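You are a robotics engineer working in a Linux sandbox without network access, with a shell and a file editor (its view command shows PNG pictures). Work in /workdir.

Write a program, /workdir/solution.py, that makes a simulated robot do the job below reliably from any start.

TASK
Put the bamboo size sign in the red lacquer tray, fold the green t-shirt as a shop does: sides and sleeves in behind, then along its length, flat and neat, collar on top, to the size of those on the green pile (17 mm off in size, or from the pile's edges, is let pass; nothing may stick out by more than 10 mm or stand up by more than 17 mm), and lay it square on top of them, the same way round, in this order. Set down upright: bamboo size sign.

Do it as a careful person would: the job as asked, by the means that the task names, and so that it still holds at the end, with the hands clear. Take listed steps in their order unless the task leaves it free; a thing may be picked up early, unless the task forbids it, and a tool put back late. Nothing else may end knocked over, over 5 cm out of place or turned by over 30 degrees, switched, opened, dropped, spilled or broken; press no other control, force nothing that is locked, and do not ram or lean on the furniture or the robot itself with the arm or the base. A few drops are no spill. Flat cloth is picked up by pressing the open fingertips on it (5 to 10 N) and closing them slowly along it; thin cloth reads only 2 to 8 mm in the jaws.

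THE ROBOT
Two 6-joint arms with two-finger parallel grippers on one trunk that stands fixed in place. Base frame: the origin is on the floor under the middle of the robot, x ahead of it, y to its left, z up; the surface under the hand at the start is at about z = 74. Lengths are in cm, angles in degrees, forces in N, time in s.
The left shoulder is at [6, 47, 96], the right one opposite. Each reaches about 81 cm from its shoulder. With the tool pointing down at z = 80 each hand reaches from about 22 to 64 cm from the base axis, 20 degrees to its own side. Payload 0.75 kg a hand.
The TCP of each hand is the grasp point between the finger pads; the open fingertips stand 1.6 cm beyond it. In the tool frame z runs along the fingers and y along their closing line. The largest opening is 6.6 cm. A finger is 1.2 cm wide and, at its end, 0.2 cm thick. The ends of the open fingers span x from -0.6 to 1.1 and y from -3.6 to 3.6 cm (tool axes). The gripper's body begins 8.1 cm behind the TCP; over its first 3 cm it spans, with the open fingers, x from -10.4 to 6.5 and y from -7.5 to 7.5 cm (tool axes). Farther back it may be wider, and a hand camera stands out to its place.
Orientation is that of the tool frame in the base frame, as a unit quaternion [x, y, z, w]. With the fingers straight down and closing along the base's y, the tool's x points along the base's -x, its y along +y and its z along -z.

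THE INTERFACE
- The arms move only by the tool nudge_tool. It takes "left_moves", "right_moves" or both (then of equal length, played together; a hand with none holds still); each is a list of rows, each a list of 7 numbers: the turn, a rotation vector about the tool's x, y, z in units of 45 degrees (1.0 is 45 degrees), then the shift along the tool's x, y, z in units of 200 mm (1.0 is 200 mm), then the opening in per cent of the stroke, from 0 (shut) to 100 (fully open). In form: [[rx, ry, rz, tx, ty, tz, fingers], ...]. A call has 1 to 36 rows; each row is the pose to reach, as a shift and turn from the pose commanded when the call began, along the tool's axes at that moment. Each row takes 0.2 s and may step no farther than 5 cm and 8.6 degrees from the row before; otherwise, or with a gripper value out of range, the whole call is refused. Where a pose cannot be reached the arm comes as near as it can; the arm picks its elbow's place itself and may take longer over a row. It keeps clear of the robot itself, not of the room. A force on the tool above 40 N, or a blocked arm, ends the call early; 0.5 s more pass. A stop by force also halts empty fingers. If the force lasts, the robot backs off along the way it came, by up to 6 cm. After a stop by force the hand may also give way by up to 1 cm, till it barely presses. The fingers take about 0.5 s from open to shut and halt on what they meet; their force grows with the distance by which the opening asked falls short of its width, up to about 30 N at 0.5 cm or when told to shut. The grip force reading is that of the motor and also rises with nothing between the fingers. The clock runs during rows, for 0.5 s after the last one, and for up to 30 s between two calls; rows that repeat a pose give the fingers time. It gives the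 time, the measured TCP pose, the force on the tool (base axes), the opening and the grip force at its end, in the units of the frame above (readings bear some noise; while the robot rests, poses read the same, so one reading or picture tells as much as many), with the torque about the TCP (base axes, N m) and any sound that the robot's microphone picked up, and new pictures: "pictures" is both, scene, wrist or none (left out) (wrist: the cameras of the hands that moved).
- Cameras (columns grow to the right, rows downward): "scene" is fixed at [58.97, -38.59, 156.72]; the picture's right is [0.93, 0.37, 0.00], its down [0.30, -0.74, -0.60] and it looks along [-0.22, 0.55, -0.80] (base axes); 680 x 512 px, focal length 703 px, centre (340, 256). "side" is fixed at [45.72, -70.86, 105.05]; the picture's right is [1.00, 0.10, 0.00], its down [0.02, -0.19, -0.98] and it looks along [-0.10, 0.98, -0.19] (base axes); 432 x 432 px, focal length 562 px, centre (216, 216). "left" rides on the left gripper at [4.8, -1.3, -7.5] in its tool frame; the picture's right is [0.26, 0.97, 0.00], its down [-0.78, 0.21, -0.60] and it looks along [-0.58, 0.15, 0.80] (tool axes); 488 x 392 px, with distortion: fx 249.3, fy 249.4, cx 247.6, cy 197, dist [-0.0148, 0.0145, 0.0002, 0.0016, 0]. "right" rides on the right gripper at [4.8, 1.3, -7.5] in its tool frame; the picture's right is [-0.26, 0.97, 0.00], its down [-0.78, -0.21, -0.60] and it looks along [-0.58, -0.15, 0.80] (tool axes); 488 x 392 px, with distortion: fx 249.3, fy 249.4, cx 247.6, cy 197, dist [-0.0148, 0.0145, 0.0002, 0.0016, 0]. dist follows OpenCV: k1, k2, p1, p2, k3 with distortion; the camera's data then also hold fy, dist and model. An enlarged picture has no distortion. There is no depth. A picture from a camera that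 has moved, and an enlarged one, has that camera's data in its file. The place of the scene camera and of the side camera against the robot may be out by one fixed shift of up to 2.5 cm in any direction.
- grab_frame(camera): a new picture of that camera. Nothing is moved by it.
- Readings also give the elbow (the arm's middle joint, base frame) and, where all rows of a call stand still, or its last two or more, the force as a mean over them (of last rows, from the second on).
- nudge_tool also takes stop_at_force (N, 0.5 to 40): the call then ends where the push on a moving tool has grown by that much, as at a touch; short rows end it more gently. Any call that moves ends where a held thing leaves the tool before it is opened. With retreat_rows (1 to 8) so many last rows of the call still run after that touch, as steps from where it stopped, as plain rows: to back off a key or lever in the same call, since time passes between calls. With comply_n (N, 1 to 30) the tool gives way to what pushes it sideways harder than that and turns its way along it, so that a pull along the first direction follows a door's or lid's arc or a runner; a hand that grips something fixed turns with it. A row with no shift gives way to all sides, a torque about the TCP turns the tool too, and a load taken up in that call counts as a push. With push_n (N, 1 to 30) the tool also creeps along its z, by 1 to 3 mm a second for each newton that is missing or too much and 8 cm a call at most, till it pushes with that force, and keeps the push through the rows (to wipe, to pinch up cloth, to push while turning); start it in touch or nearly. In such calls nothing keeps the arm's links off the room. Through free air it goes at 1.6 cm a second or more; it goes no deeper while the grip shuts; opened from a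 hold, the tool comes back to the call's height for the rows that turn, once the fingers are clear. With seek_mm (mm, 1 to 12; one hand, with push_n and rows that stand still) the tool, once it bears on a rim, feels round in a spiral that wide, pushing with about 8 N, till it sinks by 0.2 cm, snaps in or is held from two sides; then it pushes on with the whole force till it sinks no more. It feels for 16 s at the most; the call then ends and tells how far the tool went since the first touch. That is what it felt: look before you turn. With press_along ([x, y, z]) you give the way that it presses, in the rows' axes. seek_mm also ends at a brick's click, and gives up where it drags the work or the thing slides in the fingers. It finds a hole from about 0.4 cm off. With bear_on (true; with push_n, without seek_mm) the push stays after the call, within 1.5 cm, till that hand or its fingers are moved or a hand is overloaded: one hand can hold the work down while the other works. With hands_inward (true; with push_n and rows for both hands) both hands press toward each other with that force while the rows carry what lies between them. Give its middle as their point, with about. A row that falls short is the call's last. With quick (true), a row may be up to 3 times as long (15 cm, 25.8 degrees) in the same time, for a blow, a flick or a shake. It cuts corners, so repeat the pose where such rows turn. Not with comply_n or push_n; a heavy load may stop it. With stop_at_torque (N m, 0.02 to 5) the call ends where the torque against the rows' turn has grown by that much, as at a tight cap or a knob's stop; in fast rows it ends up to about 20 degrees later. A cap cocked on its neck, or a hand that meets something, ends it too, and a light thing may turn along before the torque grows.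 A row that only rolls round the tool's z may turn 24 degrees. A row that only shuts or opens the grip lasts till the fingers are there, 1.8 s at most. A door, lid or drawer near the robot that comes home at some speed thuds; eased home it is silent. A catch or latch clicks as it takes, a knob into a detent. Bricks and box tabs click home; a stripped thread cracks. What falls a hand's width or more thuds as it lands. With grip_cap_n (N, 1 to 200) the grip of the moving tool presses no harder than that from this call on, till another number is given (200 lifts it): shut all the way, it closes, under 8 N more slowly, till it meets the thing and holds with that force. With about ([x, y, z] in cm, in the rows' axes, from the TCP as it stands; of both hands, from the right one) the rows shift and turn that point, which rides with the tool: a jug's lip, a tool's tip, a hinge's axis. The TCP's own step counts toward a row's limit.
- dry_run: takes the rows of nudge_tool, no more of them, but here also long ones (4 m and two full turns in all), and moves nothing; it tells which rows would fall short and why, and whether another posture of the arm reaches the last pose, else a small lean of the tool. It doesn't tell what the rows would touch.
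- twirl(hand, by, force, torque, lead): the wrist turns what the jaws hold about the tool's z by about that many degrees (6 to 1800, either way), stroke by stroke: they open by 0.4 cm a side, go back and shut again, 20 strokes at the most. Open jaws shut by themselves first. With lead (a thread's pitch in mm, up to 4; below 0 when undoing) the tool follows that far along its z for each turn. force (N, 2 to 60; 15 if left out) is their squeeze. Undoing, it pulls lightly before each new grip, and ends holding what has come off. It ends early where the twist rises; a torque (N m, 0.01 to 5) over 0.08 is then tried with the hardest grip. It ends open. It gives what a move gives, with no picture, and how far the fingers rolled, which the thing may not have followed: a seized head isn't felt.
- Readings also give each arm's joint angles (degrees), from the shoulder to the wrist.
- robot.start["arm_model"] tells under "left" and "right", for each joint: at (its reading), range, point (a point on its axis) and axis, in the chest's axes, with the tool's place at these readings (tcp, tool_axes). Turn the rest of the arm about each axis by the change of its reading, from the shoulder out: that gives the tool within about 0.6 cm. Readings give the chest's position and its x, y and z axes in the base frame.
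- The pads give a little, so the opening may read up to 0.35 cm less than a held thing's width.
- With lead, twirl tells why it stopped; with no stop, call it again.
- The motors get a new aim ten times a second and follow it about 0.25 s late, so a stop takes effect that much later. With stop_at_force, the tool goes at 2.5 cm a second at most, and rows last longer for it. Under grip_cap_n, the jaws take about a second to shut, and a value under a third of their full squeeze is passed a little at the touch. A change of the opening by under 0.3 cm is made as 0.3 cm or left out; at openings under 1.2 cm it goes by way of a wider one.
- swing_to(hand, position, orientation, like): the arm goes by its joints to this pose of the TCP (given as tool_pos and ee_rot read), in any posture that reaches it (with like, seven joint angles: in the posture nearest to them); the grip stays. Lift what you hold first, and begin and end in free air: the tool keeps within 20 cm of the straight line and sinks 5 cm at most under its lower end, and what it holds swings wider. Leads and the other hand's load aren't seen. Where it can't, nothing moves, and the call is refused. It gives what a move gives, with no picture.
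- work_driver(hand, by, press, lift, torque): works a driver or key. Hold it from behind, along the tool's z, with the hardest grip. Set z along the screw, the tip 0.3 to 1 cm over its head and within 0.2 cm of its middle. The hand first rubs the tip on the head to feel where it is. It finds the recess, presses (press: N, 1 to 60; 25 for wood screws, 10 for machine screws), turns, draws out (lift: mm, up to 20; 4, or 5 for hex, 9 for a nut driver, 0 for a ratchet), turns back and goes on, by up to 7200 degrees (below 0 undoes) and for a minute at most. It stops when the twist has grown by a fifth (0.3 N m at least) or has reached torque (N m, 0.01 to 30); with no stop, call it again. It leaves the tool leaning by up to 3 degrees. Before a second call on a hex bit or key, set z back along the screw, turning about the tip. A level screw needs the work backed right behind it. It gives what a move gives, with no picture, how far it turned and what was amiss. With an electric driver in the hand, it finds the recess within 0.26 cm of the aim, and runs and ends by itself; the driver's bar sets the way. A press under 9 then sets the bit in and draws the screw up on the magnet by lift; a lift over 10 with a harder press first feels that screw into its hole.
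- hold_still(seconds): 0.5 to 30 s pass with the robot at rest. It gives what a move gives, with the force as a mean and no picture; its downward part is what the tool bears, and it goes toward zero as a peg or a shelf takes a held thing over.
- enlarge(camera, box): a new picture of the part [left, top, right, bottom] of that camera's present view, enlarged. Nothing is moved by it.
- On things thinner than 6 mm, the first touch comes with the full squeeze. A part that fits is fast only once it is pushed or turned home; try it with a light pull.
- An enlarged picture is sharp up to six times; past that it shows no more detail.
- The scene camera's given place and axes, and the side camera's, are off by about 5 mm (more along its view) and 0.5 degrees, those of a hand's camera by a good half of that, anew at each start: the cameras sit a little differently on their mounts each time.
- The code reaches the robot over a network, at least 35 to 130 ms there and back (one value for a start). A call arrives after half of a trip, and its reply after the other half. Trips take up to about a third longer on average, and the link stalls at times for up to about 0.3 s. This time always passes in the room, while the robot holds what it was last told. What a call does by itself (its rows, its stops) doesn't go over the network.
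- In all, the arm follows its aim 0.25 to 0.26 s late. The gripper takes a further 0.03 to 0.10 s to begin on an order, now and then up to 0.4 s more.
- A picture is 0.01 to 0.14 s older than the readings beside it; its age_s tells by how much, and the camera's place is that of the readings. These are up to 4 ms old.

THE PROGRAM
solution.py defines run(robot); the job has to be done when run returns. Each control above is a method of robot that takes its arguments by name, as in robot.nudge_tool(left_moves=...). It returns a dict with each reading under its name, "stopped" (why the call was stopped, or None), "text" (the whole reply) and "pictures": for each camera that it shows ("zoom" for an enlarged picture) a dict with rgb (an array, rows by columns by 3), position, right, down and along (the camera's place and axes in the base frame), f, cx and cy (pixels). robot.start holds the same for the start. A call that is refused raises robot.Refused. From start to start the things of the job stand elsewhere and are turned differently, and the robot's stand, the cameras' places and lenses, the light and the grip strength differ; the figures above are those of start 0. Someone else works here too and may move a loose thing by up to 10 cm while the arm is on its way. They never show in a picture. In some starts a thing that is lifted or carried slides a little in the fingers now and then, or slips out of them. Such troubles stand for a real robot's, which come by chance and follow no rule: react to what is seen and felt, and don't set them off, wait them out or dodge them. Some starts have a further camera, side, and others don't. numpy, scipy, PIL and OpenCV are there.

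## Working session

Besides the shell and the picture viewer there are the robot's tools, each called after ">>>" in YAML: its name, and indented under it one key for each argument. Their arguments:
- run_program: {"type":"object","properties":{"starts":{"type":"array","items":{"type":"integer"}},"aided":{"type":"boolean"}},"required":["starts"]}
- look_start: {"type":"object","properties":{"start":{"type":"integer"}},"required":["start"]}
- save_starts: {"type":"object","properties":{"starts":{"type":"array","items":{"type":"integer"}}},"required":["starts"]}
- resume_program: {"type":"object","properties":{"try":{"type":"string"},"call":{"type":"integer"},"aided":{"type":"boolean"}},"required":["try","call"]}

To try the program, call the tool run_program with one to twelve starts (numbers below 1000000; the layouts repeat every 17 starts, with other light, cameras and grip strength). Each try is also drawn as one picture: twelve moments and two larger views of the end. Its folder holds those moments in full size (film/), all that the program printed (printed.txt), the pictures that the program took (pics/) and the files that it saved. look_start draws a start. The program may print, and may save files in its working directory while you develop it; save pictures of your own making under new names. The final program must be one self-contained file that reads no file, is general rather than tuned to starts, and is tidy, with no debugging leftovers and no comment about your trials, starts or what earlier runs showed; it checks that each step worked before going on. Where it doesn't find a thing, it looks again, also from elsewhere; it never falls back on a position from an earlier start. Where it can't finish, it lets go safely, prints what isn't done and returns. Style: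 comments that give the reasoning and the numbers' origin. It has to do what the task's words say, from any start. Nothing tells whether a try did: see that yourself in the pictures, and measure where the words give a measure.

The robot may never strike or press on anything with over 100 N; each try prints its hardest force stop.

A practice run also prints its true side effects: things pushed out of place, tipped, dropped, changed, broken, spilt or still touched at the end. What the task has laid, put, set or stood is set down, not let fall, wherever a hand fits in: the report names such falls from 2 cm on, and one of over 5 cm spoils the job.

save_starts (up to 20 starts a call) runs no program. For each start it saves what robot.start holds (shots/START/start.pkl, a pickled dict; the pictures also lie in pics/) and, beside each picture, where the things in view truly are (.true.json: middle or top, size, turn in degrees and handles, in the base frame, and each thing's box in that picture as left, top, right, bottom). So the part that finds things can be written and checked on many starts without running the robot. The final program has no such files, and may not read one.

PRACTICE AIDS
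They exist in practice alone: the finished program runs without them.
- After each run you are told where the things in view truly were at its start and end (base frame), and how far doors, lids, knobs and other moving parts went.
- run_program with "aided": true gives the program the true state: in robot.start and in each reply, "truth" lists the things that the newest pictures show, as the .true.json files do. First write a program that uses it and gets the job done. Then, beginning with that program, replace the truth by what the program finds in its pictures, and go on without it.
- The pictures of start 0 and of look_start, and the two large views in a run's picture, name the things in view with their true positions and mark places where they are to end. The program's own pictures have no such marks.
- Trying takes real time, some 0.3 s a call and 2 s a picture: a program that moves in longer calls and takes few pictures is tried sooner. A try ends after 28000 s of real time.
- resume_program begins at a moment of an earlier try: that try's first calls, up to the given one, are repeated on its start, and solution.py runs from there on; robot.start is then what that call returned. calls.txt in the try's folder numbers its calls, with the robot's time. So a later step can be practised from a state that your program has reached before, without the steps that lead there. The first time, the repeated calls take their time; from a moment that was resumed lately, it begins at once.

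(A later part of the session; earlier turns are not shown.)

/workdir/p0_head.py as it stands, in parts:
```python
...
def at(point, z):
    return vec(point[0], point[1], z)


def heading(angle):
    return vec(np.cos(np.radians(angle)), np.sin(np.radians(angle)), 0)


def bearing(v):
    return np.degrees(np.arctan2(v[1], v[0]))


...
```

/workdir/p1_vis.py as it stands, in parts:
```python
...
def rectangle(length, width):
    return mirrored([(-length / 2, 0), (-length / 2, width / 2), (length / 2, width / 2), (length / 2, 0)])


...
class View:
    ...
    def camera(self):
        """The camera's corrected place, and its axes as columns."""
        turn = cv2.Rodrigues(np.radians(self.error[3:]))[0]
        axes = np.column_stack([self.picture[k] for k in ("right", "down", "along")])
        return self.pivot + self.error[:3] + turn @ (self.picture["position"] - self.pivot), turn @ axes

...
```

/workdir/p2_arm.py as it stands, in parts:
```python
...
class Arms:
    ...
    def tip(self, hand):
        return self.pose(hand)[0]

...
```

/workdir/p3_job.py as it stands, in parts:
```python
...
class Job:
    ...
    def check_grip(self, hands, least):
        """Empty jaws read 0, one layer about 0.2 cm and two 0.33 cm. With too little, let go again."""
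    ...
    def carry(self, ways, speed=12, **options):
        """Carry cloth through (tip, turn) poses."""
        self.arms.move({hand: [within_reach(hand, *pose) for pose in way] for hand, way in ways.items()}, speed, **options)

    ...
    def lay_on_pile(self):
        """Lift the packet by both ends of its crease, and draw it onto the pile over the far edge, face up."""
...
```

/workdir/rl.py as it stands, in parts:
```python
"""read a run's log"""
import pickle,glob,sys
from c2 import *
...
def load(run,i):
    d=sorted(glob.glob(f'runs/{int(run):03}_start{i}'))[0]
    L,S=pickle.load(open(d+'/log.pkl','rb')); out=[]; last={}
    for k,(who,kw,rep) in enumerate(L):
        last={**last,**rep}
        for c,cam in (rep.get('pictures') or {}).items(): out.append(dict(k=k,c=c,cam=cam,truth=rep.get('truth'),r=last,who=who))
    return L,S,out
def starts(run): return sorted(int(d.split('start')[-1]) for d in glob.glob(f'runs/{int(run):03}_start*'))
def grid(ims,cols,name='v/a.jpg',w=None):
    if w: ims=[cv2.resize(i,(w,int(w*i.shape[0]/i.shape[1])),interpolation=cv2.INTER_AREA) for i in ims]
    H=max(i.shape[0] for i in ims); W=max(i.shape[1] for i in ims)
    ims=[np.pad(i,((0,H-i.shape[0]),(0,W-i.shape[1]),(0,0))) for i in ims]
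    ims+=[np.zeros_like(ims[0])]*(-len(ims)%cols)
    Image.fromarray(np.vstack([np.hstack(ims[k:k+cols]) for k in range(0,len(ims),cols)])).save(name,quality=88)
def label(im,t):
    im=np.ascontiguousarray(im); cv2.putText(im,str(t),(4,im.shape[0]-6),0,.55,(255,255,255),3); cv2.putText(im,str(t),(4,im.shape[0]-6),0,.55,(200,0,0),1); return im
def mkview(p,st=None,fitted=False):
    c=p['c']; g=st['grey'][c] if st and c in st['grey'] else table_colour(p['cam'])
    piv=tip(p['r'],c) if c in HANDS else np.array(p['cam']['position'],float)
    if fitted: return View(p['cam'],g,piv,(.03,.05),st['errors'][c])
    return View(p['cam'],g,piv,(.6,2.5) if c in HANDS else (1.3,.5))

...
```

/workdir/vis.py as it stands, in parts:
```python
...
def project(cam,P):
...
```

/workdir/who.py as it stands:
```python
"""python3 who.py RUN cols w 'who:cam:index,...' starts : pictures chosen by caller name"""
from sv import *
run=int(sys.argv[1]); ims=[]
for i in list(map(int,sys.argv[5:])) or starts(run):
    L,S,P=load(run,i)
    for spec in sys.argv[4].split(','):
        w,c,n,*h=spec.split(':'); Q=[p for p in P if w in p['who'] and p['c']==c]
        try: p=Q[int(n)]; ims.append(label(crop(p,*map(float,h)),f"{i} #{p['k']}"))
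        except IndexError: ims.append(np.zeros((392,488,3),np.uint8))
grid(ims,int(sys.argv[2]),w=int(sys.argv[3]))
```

View /workdir/v/a.jpg

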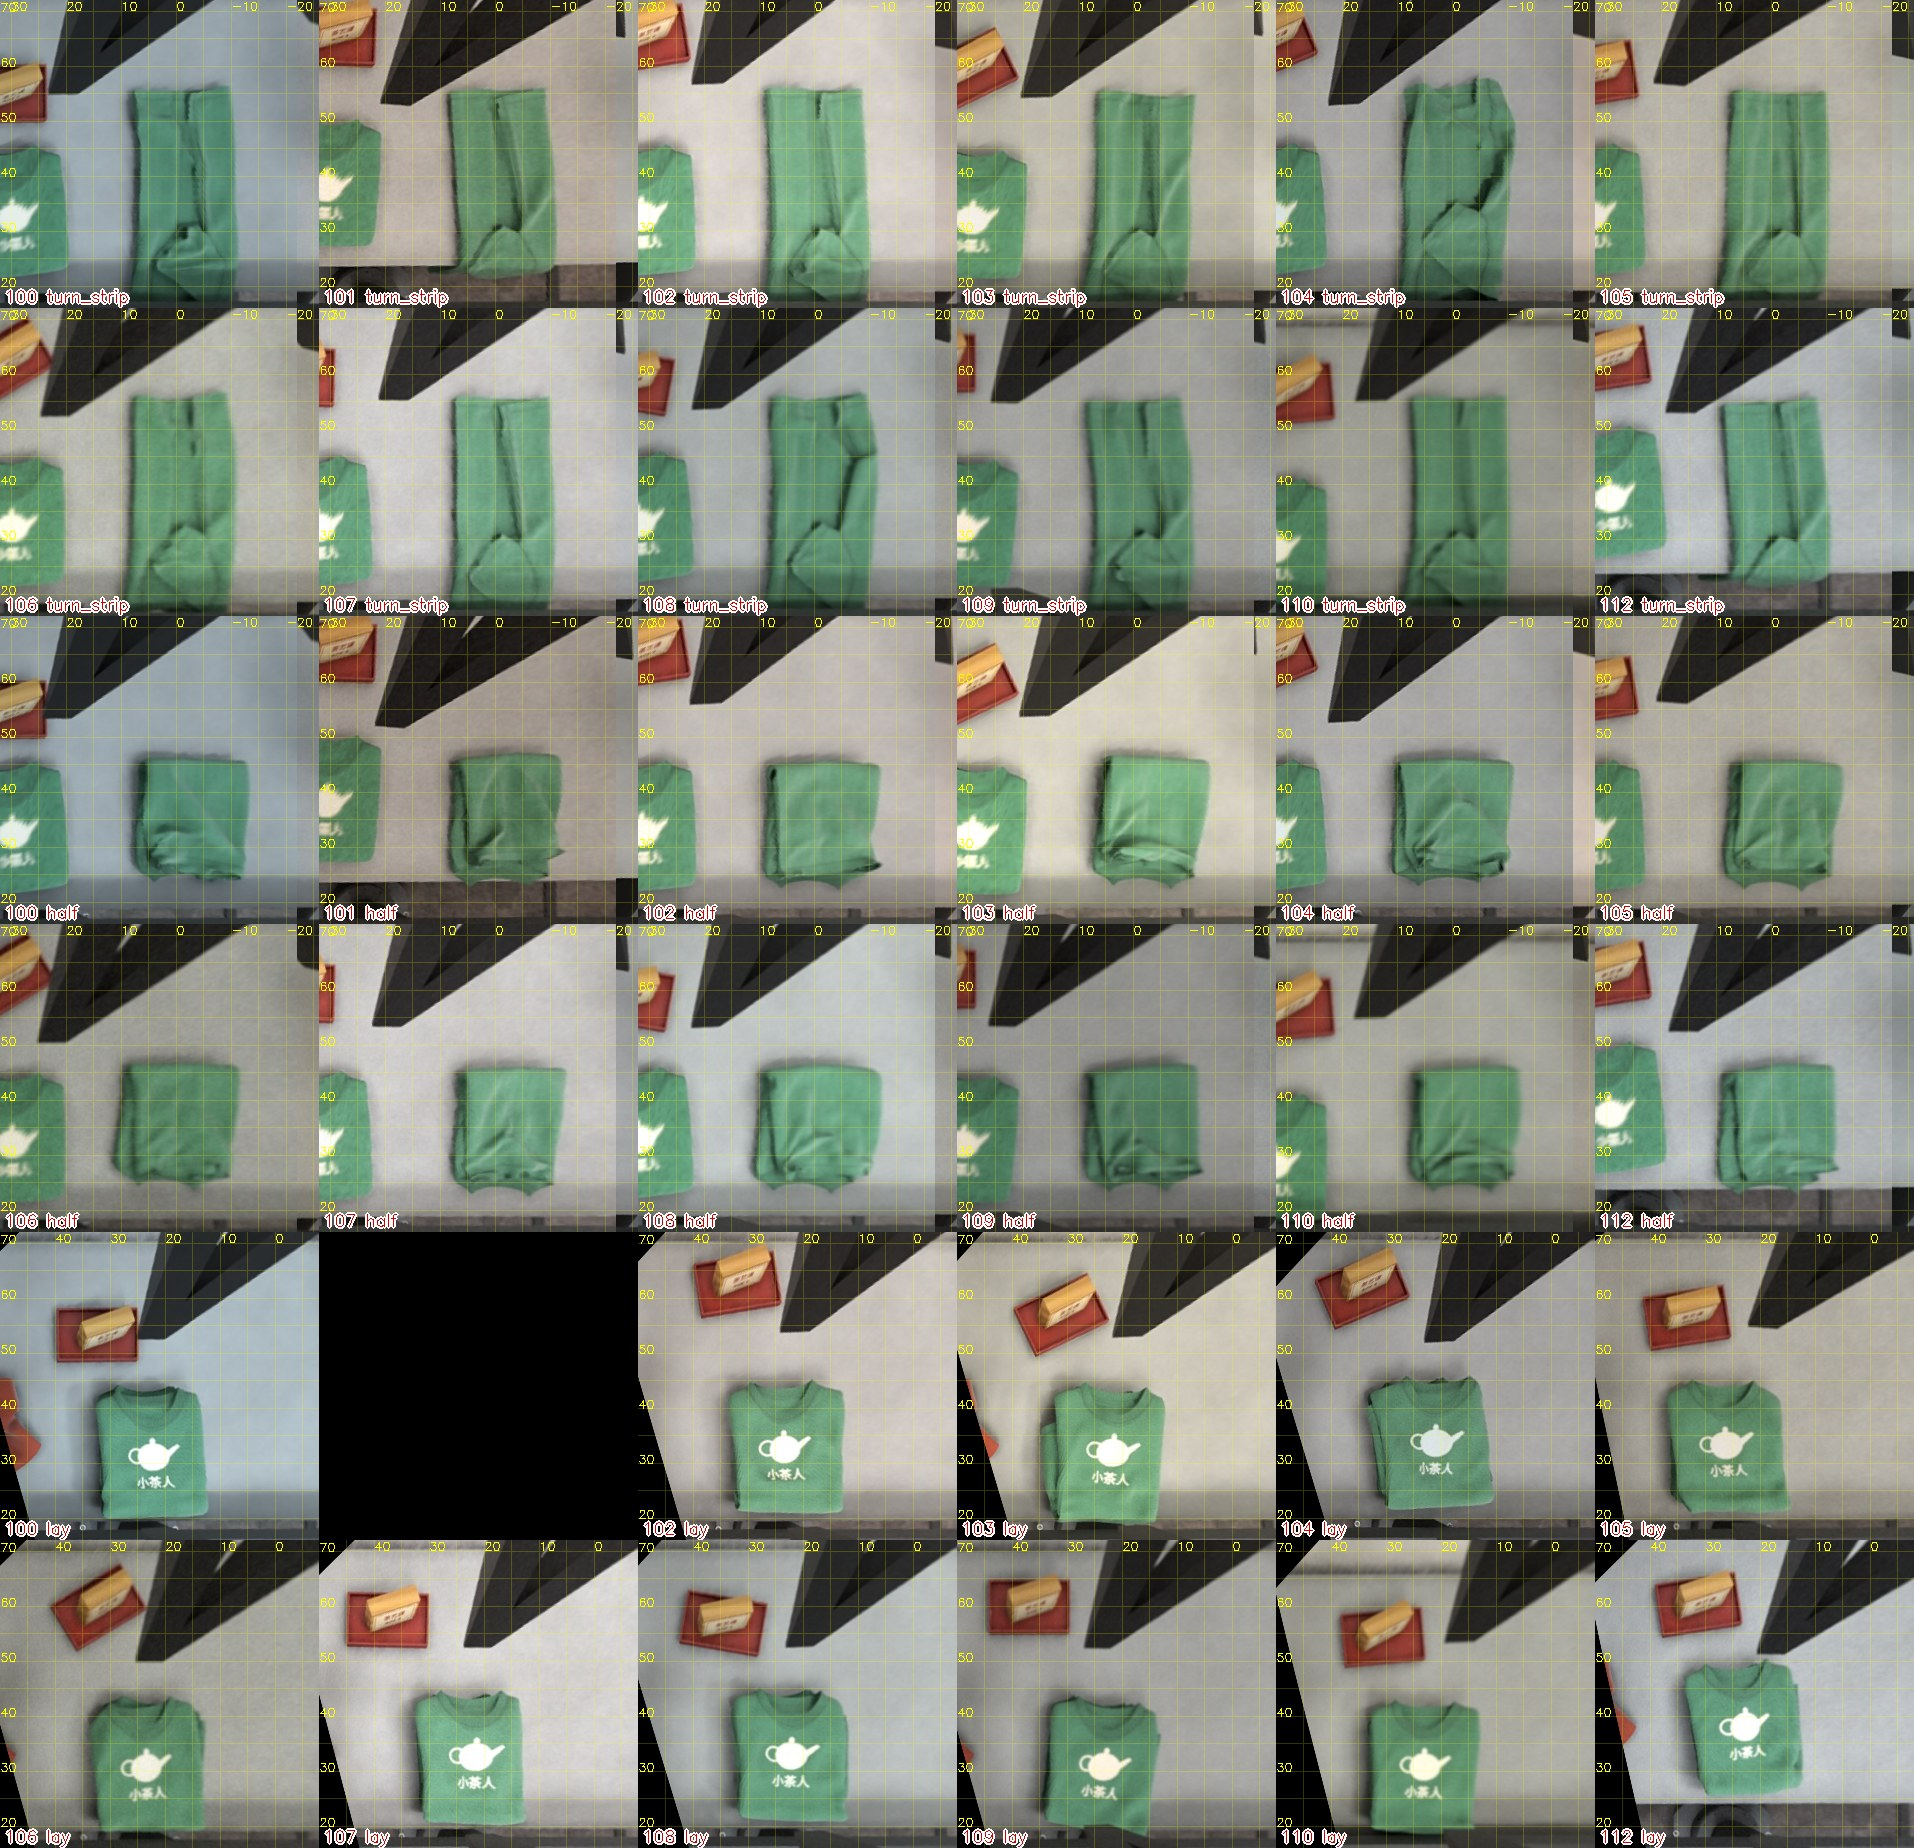

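```bash
cd /workdir && python3 - <<'E'
from rl import *
L,S,P=load(16,100)
for t in P[-2]['truth']: print(t)
print()
for t in P[0]['truth']:
    if 't-shirt' in t['name']: print(t)
E
sed -n '/== fold_in_half/,$p' runs/016_start100/log.txt | cut -c1-220
```

```text
{'name': 'bamboo size sign', 'centre': [54.6, 30.9, 77.2], 'size': [9.0, 3.0, 5.5], 'yaw': -71.0, 'tilt': 0, 'foot_top_z': [74.5, 80.0]}
{'name': 'red lacquer tray', 'top': [54.7, 31.5, 74.5], 'size': [14.4, 8.8], 'yaw': -90.0}
{'name': 'green t-shirt', 'centre': [30.4, 30.5, 79.3], 'corners': [[40.1, 40.4, 79.5], [19.8, 37.7, 79.5], [21.7, 20.3, 78.6], [42.5, 23.6, 79.6]], 'top_z': 81.1, 'own_corners': [[40.4, 34.5, 79.2], [40.8, 28.5, 79.0], [31.9, 36.4, 79.4], [34.4, 25.3, 79.7]], 'lies_open': 0.27, 'neck': [41.8, 31.5, 78.6]}
{'name': 'folded green t-shirt', 'centre': [33.3, 30.4, 77.1], 'size': [18.9, 22.9, 2.1], 'yaw': -86.0, 'tilt': 0, 'foot_top_z': [76.1, 78.2]}
{'name': 'folded green t-shirt', 'centre': [34.7, 30.4, 75.0], 'size': [18.9, 22.9, 2.1], 'yaw': -87.0, 'tilt': 0, 'foot_top_z': [73.8, 76.2]}
{'name': 'tea towel', 'centre': [37.4, 53.1, 75.4], 'corners': [[39.9, 61.6, 74.9], [26.9, 62.8, 74.7], [33.8, 42.5, 74.9], [45.7, 47.7, 75.5]], 'top_z': 78.1, 'own_corners': [[40.0, 51.5, 74.1], [45.5, 47.7, 74.1], [32.6, 45.9, 74.1], [26.9, 62.8, 74.7]], 'lies_open': 0.37}

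{'name': 'green t-shirt', 'centre': [47.1, -12.0, 74.2], 'corners': [[24.9, 5.9, 74.2], [23.1, -27.4, 74.2], [57.2, -37.9, 74.3], [60.0, 12.5, 74.3]], 'top_z': 74.9, 'own_corners': [[24.9, 5.9, 74.2], [23.1, -27.4, 74.2], [57.2, -37.9, 74.3], [60.0, 12.5, 74.3]], 'lies_open': 1.0, 'neck': [67.4, -13.2, 74.2]}
{'name': 'folded green t-shirt', 'centre': [33.4, 30.4, 77.1], 'size': [18.9, 22.9, 2.1], 'yaw': -85.0, 'tilt': 0, 'foot_top_z': [76.1, 78.2]}
{'name': 'folded green t-shirt', 'centre': [34.8, 30.0, 75.0], 'size': [18.9, 22.9, 2.1], 'yaw': -87.0, 'tilt': 0, 'foot_top_z': [73.8, 76.2]}
== fold_in_half (after call 71) cpu=2.4
  # strip 0.68 [55.62, -1.09, 181.25] [17.39, 18.04]
[72] clamp.hover.travel t=99.6 | l [55.6, 4.2, 83.6] F=[-6, 2, 1] w=5.19 g=0 | r [55.1, -7.3, 83.1] F=[2, 1, 2] w=5.22 g=0
[73] fold_in_half.clamp.hover t=101.0 | l [55.7, 4.1, 76.6] F=[-10, 6, 3] w=5.19 g=0 | r [54.9, -7.4, 76.0] F=[-3, -1, 2] w=5.22 g=0
  # hand error left [-0.2, 0.24, 0.1, 0.26, 0.29, -0.41] [0.04, 0.0, 0.0]
  # hand error right [-0.01, 0.02, -0.01, 0.08, -0.02, -0.34] [0.05, 0.0, 0.0]
[76] clamp.press.shift t=103.6 | l [55.7, 4.3, 75.0] F=[4, -2, 8] w=5.22 g=1 | r [55.3, -7.3, 74.7] F=[6, 3, 7] w=5.13 g=0
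[79] fold_in_half.clamp.shut t=105.6 | l [53.1, 4.2, 74.9] F=[-6, 3, 8] w=0.32 g=22 | r [53.2, -7.4, 74.7] F=[11, 4, 7] w=0.61 g=4
[82] attempt.fold_in_half.check_grip t=106.6 | l [53.1, 4.2, 74.9] F=[-4, 3, 8] w=0.32 g=21 | r [53.2, -7.4, 74.7] F=[9, 5, 8] w=0.61 g=4
[83] attempt.fold_in_half.carry t=112.7 | l [30.4, 2.8, 80.1] F=[1, -1, 2] w=0.32 g=21 | r [29.4, -8.2, 80.4] F=[2, 1, 2] w=0.58 g=3
[84] attempt.fold_in_half.carry t=113.9 | l [29.2, 2.8, 76.8] F=[2, 0, 2] w=0.32 g=21 | r [27.9, -8.2, 77.2] F=[2, 2, 2] w=0.58 g=4
[85] attempt.fold_in_half.let_go t=114.9 | l [29.1, 2.9, 76.6] F=[0, 1, 1] w=2.41 g=0 | r [27.8, -8.2, 77.2] F=[0, 0, 3] w=2.38 g=0
[87] fold_in_half.let_go.carry t=116.7 | l [25.3, 3.3, 83.2] F=[2, -2, -4] w=2.41 g=0 | r [24.0, -9.0, 83.8] F=[1, 0, -4] w=2.38 g=0
[88] attempt.fold_in_half t=117.9 | l [34.5, 18.8, 96.2] F=[0, 0, -3] w=2.41 g=0 | r [33.4, -20.3, 97.2] F=[-3, -1, -2] w=2.38 g=0
  # packet aim [36.0, -1.52, 181.25]
[89] fold_in_half.look.travel t=120.1 | l [31.6, 37.7, 114.7] F=[0, -1, -3] w=6.61 g=0 | r [40.0, -36.9, 112.9] F=[0, 1, -5] w=6.58 g=0
[90] fold_in_half.look.settle t=120.9 | l [31.2, 38.8, 115.1] F=[-1, 0, -3] w=6.61 g=0
== fetch_pile (after call 93) cpu=2.7
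  # packet [35.41, -1.95, 178.43] [20.77, 18.47] [9.1, 9.32] [9.13, 9.4] [10.46, 10.27]
[94] fetch_pile.push_pile.travel t=122.7 | l [33.6, 41.5, 87.0] F=[2, 0, 3] w=6.61 g=0
[95] attempt.fetch_pile.push_pile t=124.3 | l [33.7, 41.5, 77.8] F=[2, -1, 2] w=6.61 g=0
  # hand error left [0.0, 0.0, 0.0, 0.0, 0.0, 0.0] [0.0, 0.0]
[97] attempt.fetch_pile.push_pile t=127.2 | l [33.5, 32.4, 74.7] F=[-4, 2, 3] w=6.61 g=0
[98] attempt.fetch_pile.push_pile t=128.6 | l [33.1, 33.9, 86.0] F=[-1, 0, -4] w=6.61 g=0
[99] fetch_pile.look.travel t=130.4 | l [30.9, 39.2, 115.4] F=[-3, 2, -6] w=6.61 g=0 | r [40.1, -37.0, 113.1] F=[0, 2, -2] w=6.58 g=0
  # pile [0.84, 0.65, 0.92] [33.06, 22.87, 0.24] [34.46, 22.43, -0.66]
== lay_on_pile (after call 102) cpu=2.9
[103] lay_on_pile.hover.travel t=133.1 | l [25.0, 29.7, 89.6] F=[1, 0, 2] w=6.61 g=0 | r [24.5, 15.5, 88.5] F=[-5, -14, -1] w=6.58 g=0
[104] attempt.lay_on_pile.hover t=134.4 | l [25.0, 29.7, 82.6] F=[0, 0, 3] w=6.61 g=0 | r [24.8, 15.8, 82.1] F=[1, 2, 2] w=6.58 g=0
  # hand error left [-0.03, 0.09, -0.2, 1.43, 0.02, -0.84] [0.11, 0.25, 0.0]
  # hand error right [-0.05, -0.28, -0.31, 0.56, 0.57, -4.22] [0.13, 0.22, 0.06]
[107] clamp.hover.travel t=136.2 | l [44.6, 5.0, 85.1] F=[-8, 7, -1] w=6.61 g=0 | r [43.9, -9.5, 84.2] F=[0, -1, -3] w=6.58 g=0
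[108] lay_on_pile.clamp.hover t=137.6 | l [45.0, 4.7, 78.7] F=[2, 0, 2] w=6.61 g=0 | r [44.3, -9.1, 79.1] F=[0, 0, 2] w=6.58 g=0
  # hand error left [0.18, 0.4, -0.17, 0.27, -0.5, -0.25] [0.25, 0.0, 0.0]
  # hand error right [-0.41, -0.34, 0.23, -0.14, 0.85, 0.42] [0.14, 0.0, 0.0]
[111] clamp.press.shift t=140.6 | l [44.6, 4.3, 75.3] F=[-10, 9, 7] w=6.53 g=0 | r [44.6, -8.5, 75.1] F=[-10, -10, 10] w=6.5 g=0
[114] lay_on_pile.clamp.shut t=143.1 | l [41.4, 3.7, 75.1] F=[9, -2, 9] w=0.84 g=25 | r [41.4, -7.6, 74.8] F=[6, 3, 9] w=0.87 g=24
[117] attempt.lay_on_pile.check_grip t=144.1 | l [41.4, 3.7, 75.1] F=[8, -3, 10] w=0.84 g=24 | r [41.4, -7.6, 74.8] F=[6, 3, 9] w=0.87 g=25
[118] attempt.lay_on_pile.carry t=147.7 | l [42.9, 4.0, 99.9] F=[-9, 8, -4] w=0.75 g=21 | r [42.8, -8.6, 100.0] F=[-8, -5, -2] w=0.72 g=23
[121] attempt.lay_on_pile.carry t=152.0 | l [46.6, 29.0, 95.1] F=[0, -4, 2] w=0.75 g=22 | r [46.3, 16.4, 94.2] F=[-1, -1, 2] w=0.72 g=22
[124] attempt.lay_on_pile.carry t=154.9 | l [32.5, 29.4, 91.1] F=[6, -5, -1] w=0.75 g=22 | r [32.1, 16.2, 90.3] F=[-6, -11, -1] w=0.72 g=22
  # lag [0.26, 0.06, 0.08] [0.77, 0.26, 0.91]
[127] attempt.lay_on_pile.carry t=157.1 | l [27.7, 29.5, 83.4] F=[2, -3, 2] w=0.75 g=22 | r [27.8, 16.2, 83.0] F=[-6, -10, 0] w=0.72 g=22
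  # lag [0.06, 0.02, -0.47] [0.61, 0.51, 0.77]
[128] attempt.lay_on_pile.carry t=158.3 | l [25.3, 29.5, 80.4] F=[2, -1, 4] w=0.75 g=22 | r [25.5, 16.5, 80.8] F=[-1, -3, 3] w=0.72 g=22
  # lag [-0.2, -0.06, -0.46] [0.24, 0.45, 0.37]
[132] attempt.lay_on_pile.let_go t=164.6 | l [25.3, 29.5, 80.4] F=[-1, 0, 1] w=3.04 g=0 | r [25.3, 16.2, 80.3] F=[-3, -6, 1] w=3.02 g=0
[134] lay_on_pile.let_go.carry t=166.3 | l [19.8, 30.0, 87.1] F=[0, 1, -4] w=3.04 g=0 | r [20.7, 15.9, 85.7] F=[0, 0, -4] w=3.02 g=0
[137] attempt.lay_on_pile t=167.7 | l [23.5, 29.9, 84.6] F=[-4, 1, -1] w=2.0 g=0 | r [23.7, 15.8, 83.7] F=[-4, -12, 1] w=2.0 g=0
[138] attempt.lay_on_pile.shift t=169.9 | l [24.2, 29.4, 80.5] F=[2, 0, 4] w=2.0 g=0 | r [23.9, 16.6, 79.3] F=[-5, -15, 6] w=2.0 g=0
[139] attempt.lay_on_pile.shift t=171.4 | l [23.3, 29.7, 85.7] F=[0, 1, -4] w=2.0 g=0 | r [23.7, 16.2, 82.5] F=[3, 7, -3] w=2.0 g=0
[140] lay_on_pile.look.travel t=174.0 | l [30.8, 39.1, 115.9] F=[-5, 0, -5] w=6.61 g=0 | r [39.9, -37.4, 113.6] F=[-1, 0, -5] w=6.61 g=0
== return_pile (after call 144) cpu=3.6
[145] return_pile.push_pile.travel t=177.0 | l [33.2, 11.9, 86.7] F=[-5, 8, 0] w=6.61 g=0
[146] attempt.return_pile.push_pile t=178.6 | l [33.4, 11.5, 78.0] F=[1, -2, 2] w=6.61 g=0
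  # hand error left [0.36, 0.19, 0.48, 0.52, -1.44, -0.07] [0.0, 0.13]
[148] attempt.return_pile.push_pile t=181.5 | l [32.9, 20.4, 74.3] F=[4, -6, -2] w=6.61 g=0
[149] attempt.return_pile.push_pile t=182.9 | l [33.2, 19.1, 85.7] F=[0, 2, -3] w=6.61 g=0
[150] return_pile.look.travel t=185.9 | l [30.9, 39.1, 115.9] F=[-4, 0, -6] w=6.61 g=0 | r [39.9, -37.4, 113.9] F=[0, 2, -2] w=6.61 g=0
```

```bash
cd /workdir && cat > fin.py <<'E'
"""python3 fin.py RUN : final shirt against the pile's frame (truth)"""
from rl import *
import re
run=int(sys.argv[1])
for i in starts(run):
    L,S,P=load(run,i)
    def last(n,top=None,k=1e9):
        Q=[t for p in P if p['k']<=k for t in p['truth'] or [] if t['name']==n and (top is None or t['centre'][2]>76)]; return Q[-1]
    t=last('green t-shirt'); p=last('folded green t-shirt',1)
    y=p['yaw']+90; A=np.array([heading(y)[:2],heading(y+90)[:2]]).T; f=lambda q:(np.array(q)[...,:2]-p['centre'][:2])@A
    c=f(t['corners']); c=c[np.argsort(np.arctan2(*(c-c.mean(0)).T[::-1])%(2*np.pi))]  # far-left, near-left, near-right, far-right
    ax=(c[0]+c[3]-c[1]-c[2])/2
    txt=open(f'runs/{run:03}_start{i}/log.txt').read()
    w=re.findall(r'lay_on_pile.check_grip.*?w=([\d.]+).*?w=([\d.]+)',txt); w2=re.findall(r'fold_in_half.carry.*?w=([\d.]+).*?w=([\d.]+)',txt)[:1]
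    print(f"{i} FL{c[0].round(1)} FR{c[3].round(1)} NL{c[1].round(1)} NR{c[2].round(1)} neck{f(t['neck']).round(1)} ctr{f(t['centre']).round(1)} yaw {bearing(ax):.0f} top {t['top_z']-78.2:.1f} grip {' '.join(map('/'.join,w))} hem {' '.join(map('/'.join,w2))}")
E
python3 fin.py 016; python3 fin.py 015; cat sv.py; cat vis.py | head -40
```

```text
100 FL[7.5 9.5] FR[ 8.7 -7.4] NL[-13.    8.2] NR[-12.3  -9.3] neck[8.6 0.5] ctr[-2.9  0.3] yaw 4 top 2.9 grip 0.84/0.87 hem 0.32/0.58
101 FL[  8.5 -23.5] FR[  9.9 -40.6] NL[-12.4 -25. ] NR[-11.6 -41.1] neck[-12.4 -33. ] ctr[ -0.3 -32.5] yaw 3 top 0.3 grip  hem 0.27/0.31
102 FL[8.6 9.9] FR[ 8.6 -8.8] NL[-11.6   9.2] NR[-12.   -8.4] neck[9.8 0.9] ctr[-2.1  0.3] yaw 0 top 2.9 grip 0.73/0.86 hem 0.46/0.36
103 FL[8.5 9.8] FR[ 9.7 -9. ] NL[-13.1   8.3] NR[-12.2  -8.9] neck[10. -1.] ctr[-2.8  0.4] yaw 2 top 3.1 grip 0.73/0.8 hem 0.27/0.34
104 FL[9.3 9.4] FR[10.1 -8.2] NL[-10.8   9.3] NR[-12.1  -9. ] neck[ 9.7 -2.6] ctr[-1.9 -0. ] yaw 1 top 3.4 grip 0.73/0.88 hem 0.39/0.36
105 FL[ 8.4 10.9] FR[ 9.1 -8.6] NL[-11.8   6.1] NR[-10.4 -10.8] neck[10.6  1.2] ctr[-1.8 -0.3] yaw 10 top 4.5 grip 0.78/0.84 hem 0.67/0.34
106 FL[9.2 8. ] FR[ 9.2 -6.1] NL[-13.2   8.7] NR[-12.2  -9.5] neck[8.5 2.5] ctr[-3.2  0.6] yaw 4 top 2.8 grip 0.89/0.84 hem 0.46/0.35
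107 FL[9.3 9.2] FR[ 9.5 -8.8] NL[-10.8   9. ] NR[-12.1  -8.9] neck[ 9.9 -0.7] ctr[-2.   0.1] yaw 0 top 3.2 grip 0.75/0.77 hem 0.42/0.34
108 FL[9.1 9.7] FR[ 8.6 -8.3] NL[-11.5   9.6] NR[-12.8  -9.1] neck[ 9.3 -0.2] ctr[-2.5  0.4] yaw 1 top 3.3 grip 0.82/0.86 hem 0.76/0.33
109 FL[7.8 9.9] FR[ 9.2 -8. ] NL[-12.3   8.6] NR[-12.8  -8.4] neck[9.1 0. ] ctr[-2.6  0.1] yaw 2 top 3.1 grip 0.86/0.86 hem 0.36/0.4
110 FL[10.5  8.9] FR[10.3 -9.7] NL[-10.1   8.9] NR[-10.8  -8.3] neck[11.3 -1. ] ctr[-0.6  0. ] yaw -2 top 3.0 grip 0.82/0.86 hem 0.3/0.36
112 FL[9.7 9. ] FR[ 8.9 -9. ] NL[-11.3   8.6] NR[-12.1  -8.1] neck[ 9.9 -0. ] ctr[-2.4 -0.3] yaw -1 top 3.6 grip 0.77/0.83 hem 0.38/0.61
0 FL[10.5  8.4] FR[ 8.7 -9.8] NL[-9.6  8.8] NR[-10.6  -9.1] neck[10.3 -1.4] ctr[-0.5 -0.6] yaw -2 top 4.0 grip 0.43/0.58 hem 0.32/0.35
5 FL[ 14.6 -16.3] FR[ 14.1 -35.4] NL[ -5.  -17.2] NR[ -4.8 -35.1] neck[ -5.7 -26.3] ctr[  5.9 -25.8] yaw 1 top 0.4 grip 0.0/0.78 0.0/0.78 4.96/5.0 4.96/5.0 0.0/0.0 5.0/4.92 5.03/5.0 0.0/0.0 4.96/5.0 4.96/5.0 0.0/0.0 5.0/5.0 5.0/5.0 hem 0.22/0.33
6 FL[ 9.3 10.3] FR[10.8 -9. ] NL[-11.5   9. ] NR[-10.8  -9.8] neck[11.3  1.6] ctr[-1.4  0.3] yaw 3 top 3.5 grip 0.74/0.86 hem 0.59/0.4
18 FL[ 8.8 11. ] FR[10.1 -8.3] NL[-10.8   9.3] NR[-10.3  -9.8] neck[10.4  1.8] ctr[-1.   0.5] yaw 5 top 3.4 grip 0.43/0.74 hem 0.34/0.34
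19 FL[10.8 11.5] FR[ 11.6 -13. ] NL[-9.6  8.2] NR[-7.2 -9.1] neck[12.6 -1.5] ctr[2.3 0.2] yaw -1 top 3.3 grip 0.8/0.18 hem 0.32/0.31
29 FL[8.3 9.1] FR[ 9.2 -9.8] NL[-11.9   8.2] NR[-11.7  -9.4] neck[ 9.7 -0.8] ctr[-2.8 -0.2] yaw 1 top 3.8 grip 0.78/0.87 hem 0.27/0.32
39 FL[10.   9.7] FR[  7.9 -11.8] NL[-10.4   8.9] NR[-11.6  -9.6] neck[10.3 -2.1] ctr[-0.7 -0.2] yaw -2 top 3.4 grip 0.66/0.66 hem 0.35/0.35
44 FL[3.2 2.2] FR[ 18.1 -12.8] NL[-10.7  -8. ] NR[  6.5 -20.7] neck[ 14.2 -16.4] ctr[ 4.3 -9. ] yaw 35 top 3.6 grip 0.84/0.25 hem 0.34/0.17
50 FL[10.6 12. ] FR[  7.6 -12.6] NL[-8.   9.2] NR[-11.5 -10.1] neck[11.6 -5.5] ctr[ 0.3 -1. ] yaw 0 top 3.7 grip 0.21/0.88 hem 0.39/0.39
51 FL[ 13.7 -15.8] FR[ 16.  -33.4] NL[ -5.1 -17.4] NR[ -3.8 -35.4] neck[ -5.2 -26.5] ctr[  6.2 -25.7] yaw 5 top -0.4 grip 0.21/0.0 4.99/4.99 4.99/4.99 0.0/0.0 4.99/4.97 4.99/4.97 0.0/0.0 4.97/4.99 4.97/4.99 0.0/0.0 4.97/4.99 4.97/4.99 hem 0.31/0.34
56 FL[ 9.9 13.7] FR[ 11.  -11.6] NL[-9.9  9.7] NR[-11.1 -10.2] neck[11.6 -7.1] ctr[-0.7 -0.7] yaw 4 top 3.4 grip 0.18/0.78 hem 0.3/0.37
68 FL[ 9.3 10.5] FR[ 9.9 -9.1] NL[-12.1   8.5] NR[-11.  -10.1] neck[10.8 -0.4] ctr[-1.7  0.3] yaw 4 top 3.6 grip 0.8/0.88 hem 0.38/0.32
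"""python3 sv.py RUN START cols w k1 k2 ... : pictures of calls; side/scene cropped about the green"""
from rl import *
def crop(p,half=19):
    im=p['cam']['rgb']
    if p['c'] in HANDS: return im
    T=[t for t in p['truth'] or [] if t['name']=='green t-shirt']
    c=np.array(T[0]['centre']) if T else vec(38,5,78)
    u,v=project(p['cam'],c+[0,0,3]); d=(c-p['cam']['position'])@p['cam']['along']; r=int(half*p['cam']['f']/d); q=int(r*.8)
    im=np.pad(im,((300,300),(300,300),(0,0)))[int(v)+300-q:int(v)+300+q,int(u)+300-r:int(u)+300+r]
    return cv2.resize(im,(488,392),interpolation=cv2.INTER_CUBIC)
if __name__=='__main__':
    L,S,P=load(sys.argv[1],int(sys.argv[2])); K=list(map(int,sys.argv[5:]))
    if not K: print([(p['k'],p['c']) for p in P])
    else: grid([label(crop(p),f"{p['k']} {p['c']} {p['who'][-22:]}") for k in K for p in P if p['k']==k],int(sys.argv[3]),w=int(sys.argv[4]))
import numpy as np, cv2, pickle, json
from PIL import Image
def project(cam,P):
    P=np.asarray(P,float); d=P-np.asarray(cam['position'])
    z=d@np.asarray(cam['along']); z=np.where(z<1e-3,1e-3,z)
    x=d@np.asarray(cam['right'])/z; y=d@np.asarray(cam['down'])/z
    if 'dist' in cam and cam['dist'] is not None:
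        k1,k2,p1,p2,k3=cam['dist']; r2=np.minimum(x*x+y*y,4)
        s=1+k1*r2+k2*r2*r2+k3*r2**3
        x,y=x*s+2*p1*x*y+p2*(r2+2*x*x),y*s+p1*(r2+2*y*y)+2*p2*x*y
    return np.stack([cam['f']*x+cam['cx'],cam.get('fy',cam['f'])*y+cam['cy']],-1)
def top(cam,z=74.3,x0=10,x1=80,y0=-50,y1=50,s=10,grid=True):
    X,Y=np.meshgrid(np.arange(x1,x0,-1/s),np.arange(y1,y0,-1/s),indexing='ij')
    uv=(project(cam,np.stack([X,Y,np.full_like(X,z)],-1))-0.5).astype(np.float32)
    im=cv2.remap(cam['rgb'],uv[...,0],uv[...,1],cv2.INTER_LINEAR)
    if grid:
        o=im.copy()
        for x in range(int(np.ceil(x0/5))*5,int(x1),5):
            r=int((x1-x)*s); cv2.line(o,(0,r),(im.shape[1],r),(255,255,0),1)
        for y in range(int(np.ceil(y0/5))*5,int(y1),5):
            c=int((y1-y)*s); cv2.line(o,(c,0),(c,im.shape[0]),(255,255,0),1)
        im=cv2.addWeighted(im,.8,o,.2,0)
        for x in range(int(np.ceil(x0/10))*10,int(x1),10): cv2.putText(im,str(x),(0,int((x1-x)*s)),0,.4,(255,255,0))
        for y in range(int(np.ceil(y0/10))*10,int(y1),10): cv2.putText(im,str(y),(int((y1-y)*s),10),0,.4,(255,255,0))
    return im
def ray(cam,u,v):
    x=(u-cam['cx'])/cam['f']; y=(v-cam['cy'])/cam.get('fy',cam['f'])
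    return np.asarray(cam['along'])+x*np.asarray(cam['right'])+y*np.asarray(cam['down'])
def hit(cam,u,v,z,ax=2):
    d=ray(cam,u,v); p=np.asarray(cam['position']); return p+d*(z-p[ax])/d[ax]
def start(i): return pickle.load(open(f'shots/{i}/start.pkl','rb'))
def greenness(rgb):
    b=cv2.GaussianBlur(rgb.astype(np.float32),(0,0),.8)
    return (b[...,1]-(b[...,0]+b[...,2])/2)/(b[...,1]+10)
def pics(run):
    import glob
    L=pickle.load(open(glob.glob(f'runs/{run}*')[0]+'/log.pkl' if not __import__('os').path.isdir(f'runs/{run}') else f'runs/{run}/log.pkl','rb')); out=[]; last={}
    for k,(tag,rep,cmd) in enumerate(L):
        last={**last,**rep}
        for c,cam in (rep.get('pictures') or {}).items(): out.append((k,c,cam,rep.get('truth'),last))
```

View /workdir/runs/016_start100/film.png

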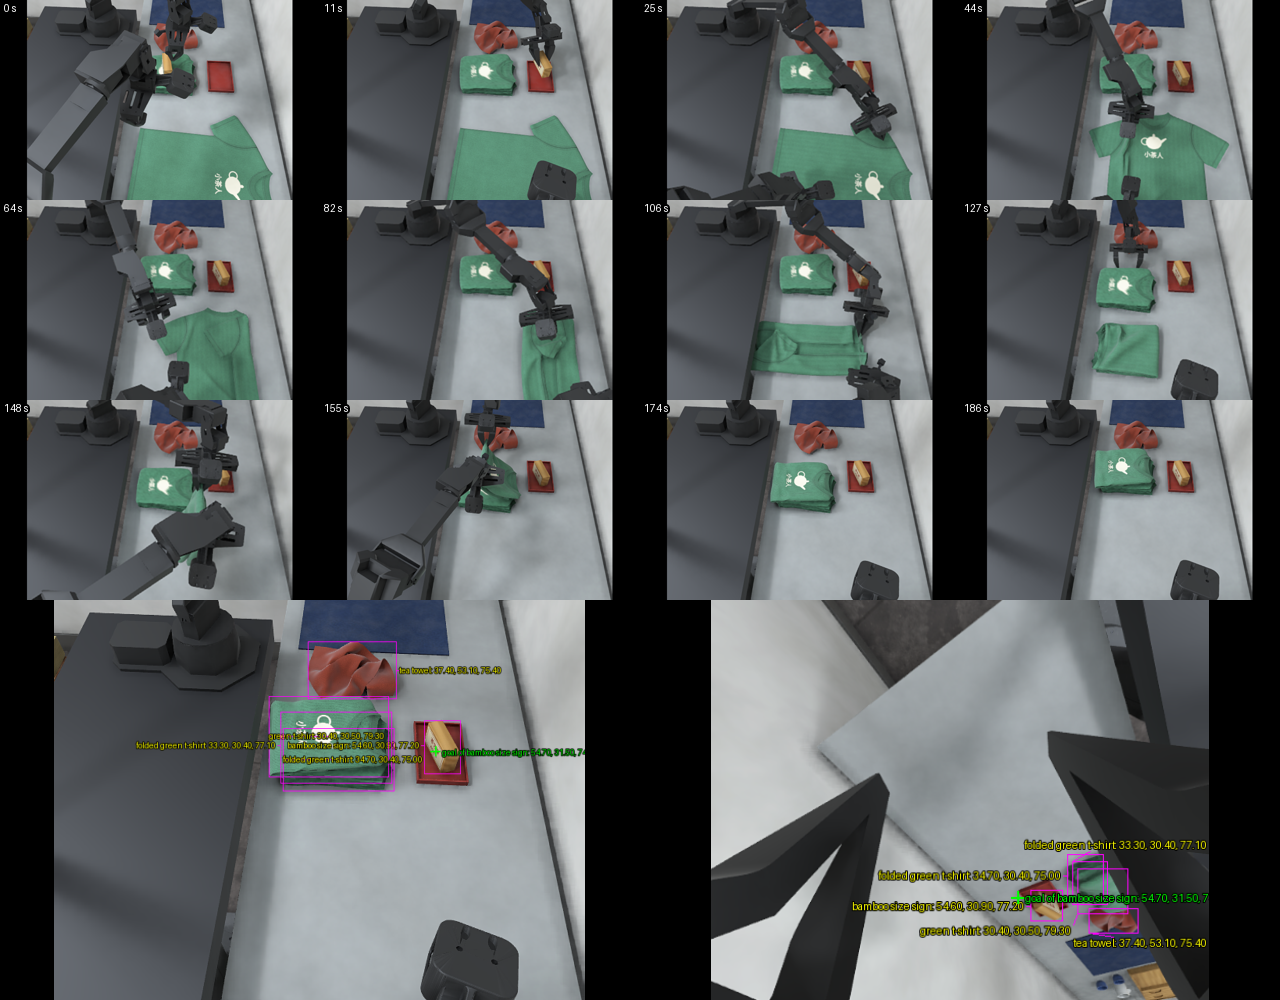

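```bash
cd /workdir && python3 - <<'E'
from rl import *
for i in starts(16):
    L,S,P=load(16,i); print(i,'side' in L[0][2]['pictures'],end='; ')
E
python3 who.py 016 6 325 'attempt.lay_on_pile.snap:side:0:17,attempt.lay_on_pile.snap:side:1:17,attempt.lay_on_pile.snap:side:2:17,attempt.lay_on_pile.snap:side:3:15,attempt.lay_on_pile.snap:side:5:15,lay_on_pile.look:scene:0:15' 100 102 103 104 105 108 109 112
```

```text
100 True; 101 True; 102 True; 103 True; 104 True; 105 True; 106 True; 107 True; 108 True; 109 True; 110 True; 112 True; 
```

View /workdir/v/a.jpg

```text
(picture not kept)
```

```bash
cd /workdir && cat > t13.py <<'E'
from rl import *
run=int(sys.argv[1])
for i in starts(run):
    L,S,P=load(run,i)
    Q=[p for p in P if 'attempt.lay_on_pile.snap' in p['who'] and p['c']=='scene']
    o=f'{i}'
    for p in Q[:3]:
        T=[t for q in P if abs(q['k']-p['k'])<=1 for t in q['truth'] or [] if t['name']=='green t-shirt']
        if not T: continue
        t=T[0]; l,r=tip(p['r'],'left'),tip(p['r'],'right'); m=(l+r)/2; c=np.array(t['own_corners'])
        o+=f" | dz {l[2]-r[2]:.1f} hem {(c[0]-m).round(1)} {(c[1]-m).round(1)} neck {(t['neck']-m).round(1)}"
    print(o)
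E
python3 t13.py 016
cat > ends.py <<'E'
"""python3 ends.py RUN cols 'who:cam:index,...' [starts] : views rectified in the true pile frame, with its outline"""
from rl import *
run=int(sys.argv[1]); ims=[]; s=float(os.environ.get('S',15)); Z=float(os.environ.get('Z',79.5))
for i in list(map(int,sys.argv[4:])) or starts(run):
    L,S,P=load(run,i); st=S[1][2]
    for spec in sys.argv[3].split(','):
        w,c,n=spec.split(':'); Q=[p for p in P if w in p['who'] and p['c']==c]
        if not Q: continue
        p=Q[int(n)]; pl=[t for q in P if q['k']<=p['k']+3 for t in q['truth'] or [] if t['name']=='folded green t-shirt' and t['centre'][2]>76][-1]
        v=mkview(p,st,'look' in w or c=='scene'); o,ax=v.camera(); cam={**v.picture,'position':o,'right':ax[:,0],'down':ax[:,1],'along':ax[:,2]}
        A,B=np.meshgrid(np.arange(15,-15,-1/s),np.arange(13,-13,-1/s),indexing='ij'); y=pl['yaw']+90
        uv=(project(cam,at(pl['centre'],Z)+A[...,None]*heading(y)+B[...,None]*heading(y+90))-.5).astype(np.float32)
        im=cv2.remap(cam['rgb'],uv[...,0],uv[...,1],cv2.INTER_CUBIC); g=np.median(im[100:-100,100:-100,1]); im=np.clip((im-.45*g)*170/(.55*g),0,255).astype(np.uint8)
        cv2.rectangle(im,(int((13-9.45)*s),int((15-11.45)*s)),(int((13+9.45)*s),int((15+11.45)*s)),(255,0,0),1)
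        ims.append(label(im,f'{i} {c}'))
grid(ims,int(sys.argv[2]))
E
sed -i 's/^import pickle,glob,sys/import pickle,glob,sys,os/' rl.py; python3 ends.py 016 5 return_pile.look:left:0 100 102 103 104 105 106 107 108 109 112
```

```text
100 | dz -0.1 hem [ -1.6   3.1 -18.1] [ -0.6  -3.3 -17.9] neck [  0.9   0.7 -18.7] | dz 0.9 hem [ -2.2   3.5 -16.4] [ -0.   -1.2 -17.3] neck [  1.1   1.8 -18.7] | dz 0.8 hem [  8.9   2.9 -12.1] [ 10.1  -1.3 -12. ] neck [ 12.4   1.8 -12.6]
101
102 | dz 0.1 hem [ -2.2   3.3 -17.4] [ -1.8  -3.3 -16.3] neck [ -0.6   1.6 -18.9] | dz 0.6 hem [ -1.6   4.1 -17.6] [  0.2  -2.3 -16. ] neck [  0.7   2.4 -19.2] | dz 0.3 hem [  9.2   4.3 -12.2] [  8.3  -3.4 -12. ] neck [ 12.5   2.1 -12.6]
103 | dz -0.6 hem [ -1.6   5.7 -16.2] [ -1.6  -3.8 -16.4] neck [  0.8  -1.7 -20.1] | dz 0.6 hem [ -1.8   6.9 -15.8] [  0.9  -1.7 -16.2] neck [  3.1  -0.9 -19.6] | dz -0.3 hem [  6.8   6.9 -11.1] [  9.7  -3.6 -11.7] neck [ 12.8  -1.3 -15.1]
104 | dz 0.3 hem [ -0.6   2.6 -17.9] [ -1.2  -9.4 -18.3] neck [  2.   -2.5 -19.8] | dz 1.0 hem [ -1.7   2.7 -17.9] [ -0.7  -5.6 -17.9] neck [  4.3  -1.7 -19.4] | dz 1.0 hem [ 10.4   5.1 -12.2] [ 11.7  -5.3 -12.2] neck [ 13.2  -0.2 -13.9]
105 | dz -0.5 hem [  0.7   1.2 -17.9] [ -2.3  -5.1 -16.6] neck [  1.4  -0.8 -20.3] | dz 0.8 hem [ -0.2   3.4 -17.5] [ -1.4  -2.6 -16.6] neck [  2.2   2.  -20. ] | dz 0.2 hem [ 10.8   2.6 -11.9] [ 10.7  -4.7 -11.8] neck [ 13.5   1.3 -14.6]
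106 | dz 0.3 hem [ -1.5   2.4 -17. ] [ -2.2  -4.6 -16.7] neck [ -0.5   1.5 -18.1] | dz 1.2 hem [ -1.8   3.5 -16.6] [ -1.2  -2.9 -16.7] neck [  0.9   2.6 -18.1] | dz 1.0 hem [  7.7   3.2 -12.3] [  8.   -4.2 -12. ] neck [ 10.6   2.4 -12.3]
107 | dz -0.3 hem [ -1.5   2.1 -17.8] [ -1.1  -1.7 -15.9] neck [  1.3  -1.  -19.4] | dz 0.8 hem [ -2.1   3.1 -17.1] [  0.   -1.  -15.2] neck [  2.9  -0.3 -18.9] | dz 1.4 hem [  9.9   4.4 -12.1] [  8.5   0.5 -11.7] neck [ 12.9   1.5 -13.8]
108 | dz -0.0 hem [ -0.7   5.2 -18.2] [ -2.9  -7.2 -16.6] neck [  0.5   0.5 -19.4] | dz 0.6 hem [ -1.7   5.8 -18.3] [ -0.5  -3.5 -16.7] neck [  1.9   0.9 -19.5] | dz 0.8 hem [ 11.2   7.1 -12.9] [ 10.4  -5.3 -11.6] neck [ 12.5   1.3 -14.2]
109 | dz 0.0 hem [ -0.6   3.5 -19.5] [ -1.7  -3.9 -17.3] neck [  1.6  -0.3 -20.3] | dz 0.9 hem [ -0.6   4.7 -19.1] [ -1.8  -1.9 -16.8] neck [  1.3  -0.7 -19.8] | dz 0.5 hem [ 12.3   4.  -12.6] [  8.5  -4.2 -11.9] neck [ 12.7  -0.8 -14.5]
110 | dz -0.0 hem [ -2.4   2.9 -17.1] [ -1.7  -4.7 -17.3] neck [  0.1  -0.1 -19.6] | dz 0.7 hem [ -0.9   3.3 -16.9] [  0.8  -2.6 -17. ] neck [  2.5  -0.1 -19.2] | dz 0.8 hem [  9.8   3.7 -11.9] [ 10.6  -4.1 -11.9] neck [ 11.9   0.8 -14.7]
112 | dz 0.0 hem [ -2.1  -0.3 -16.2] [ -1.9  -5.6 -16.1] neck [  0.3   0.9 -19. ] | dz 1.0 hem [ -3.2   1.  -16.2] [ -1.3  -2.2 -16.3] neck [  2.    1.9 -19. ] | dz 2.0 hem [  8.1   1.6 -11.2] [  9.8  -1.8 -11. ] neck [ 12.6   3.4 -12.7]
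```

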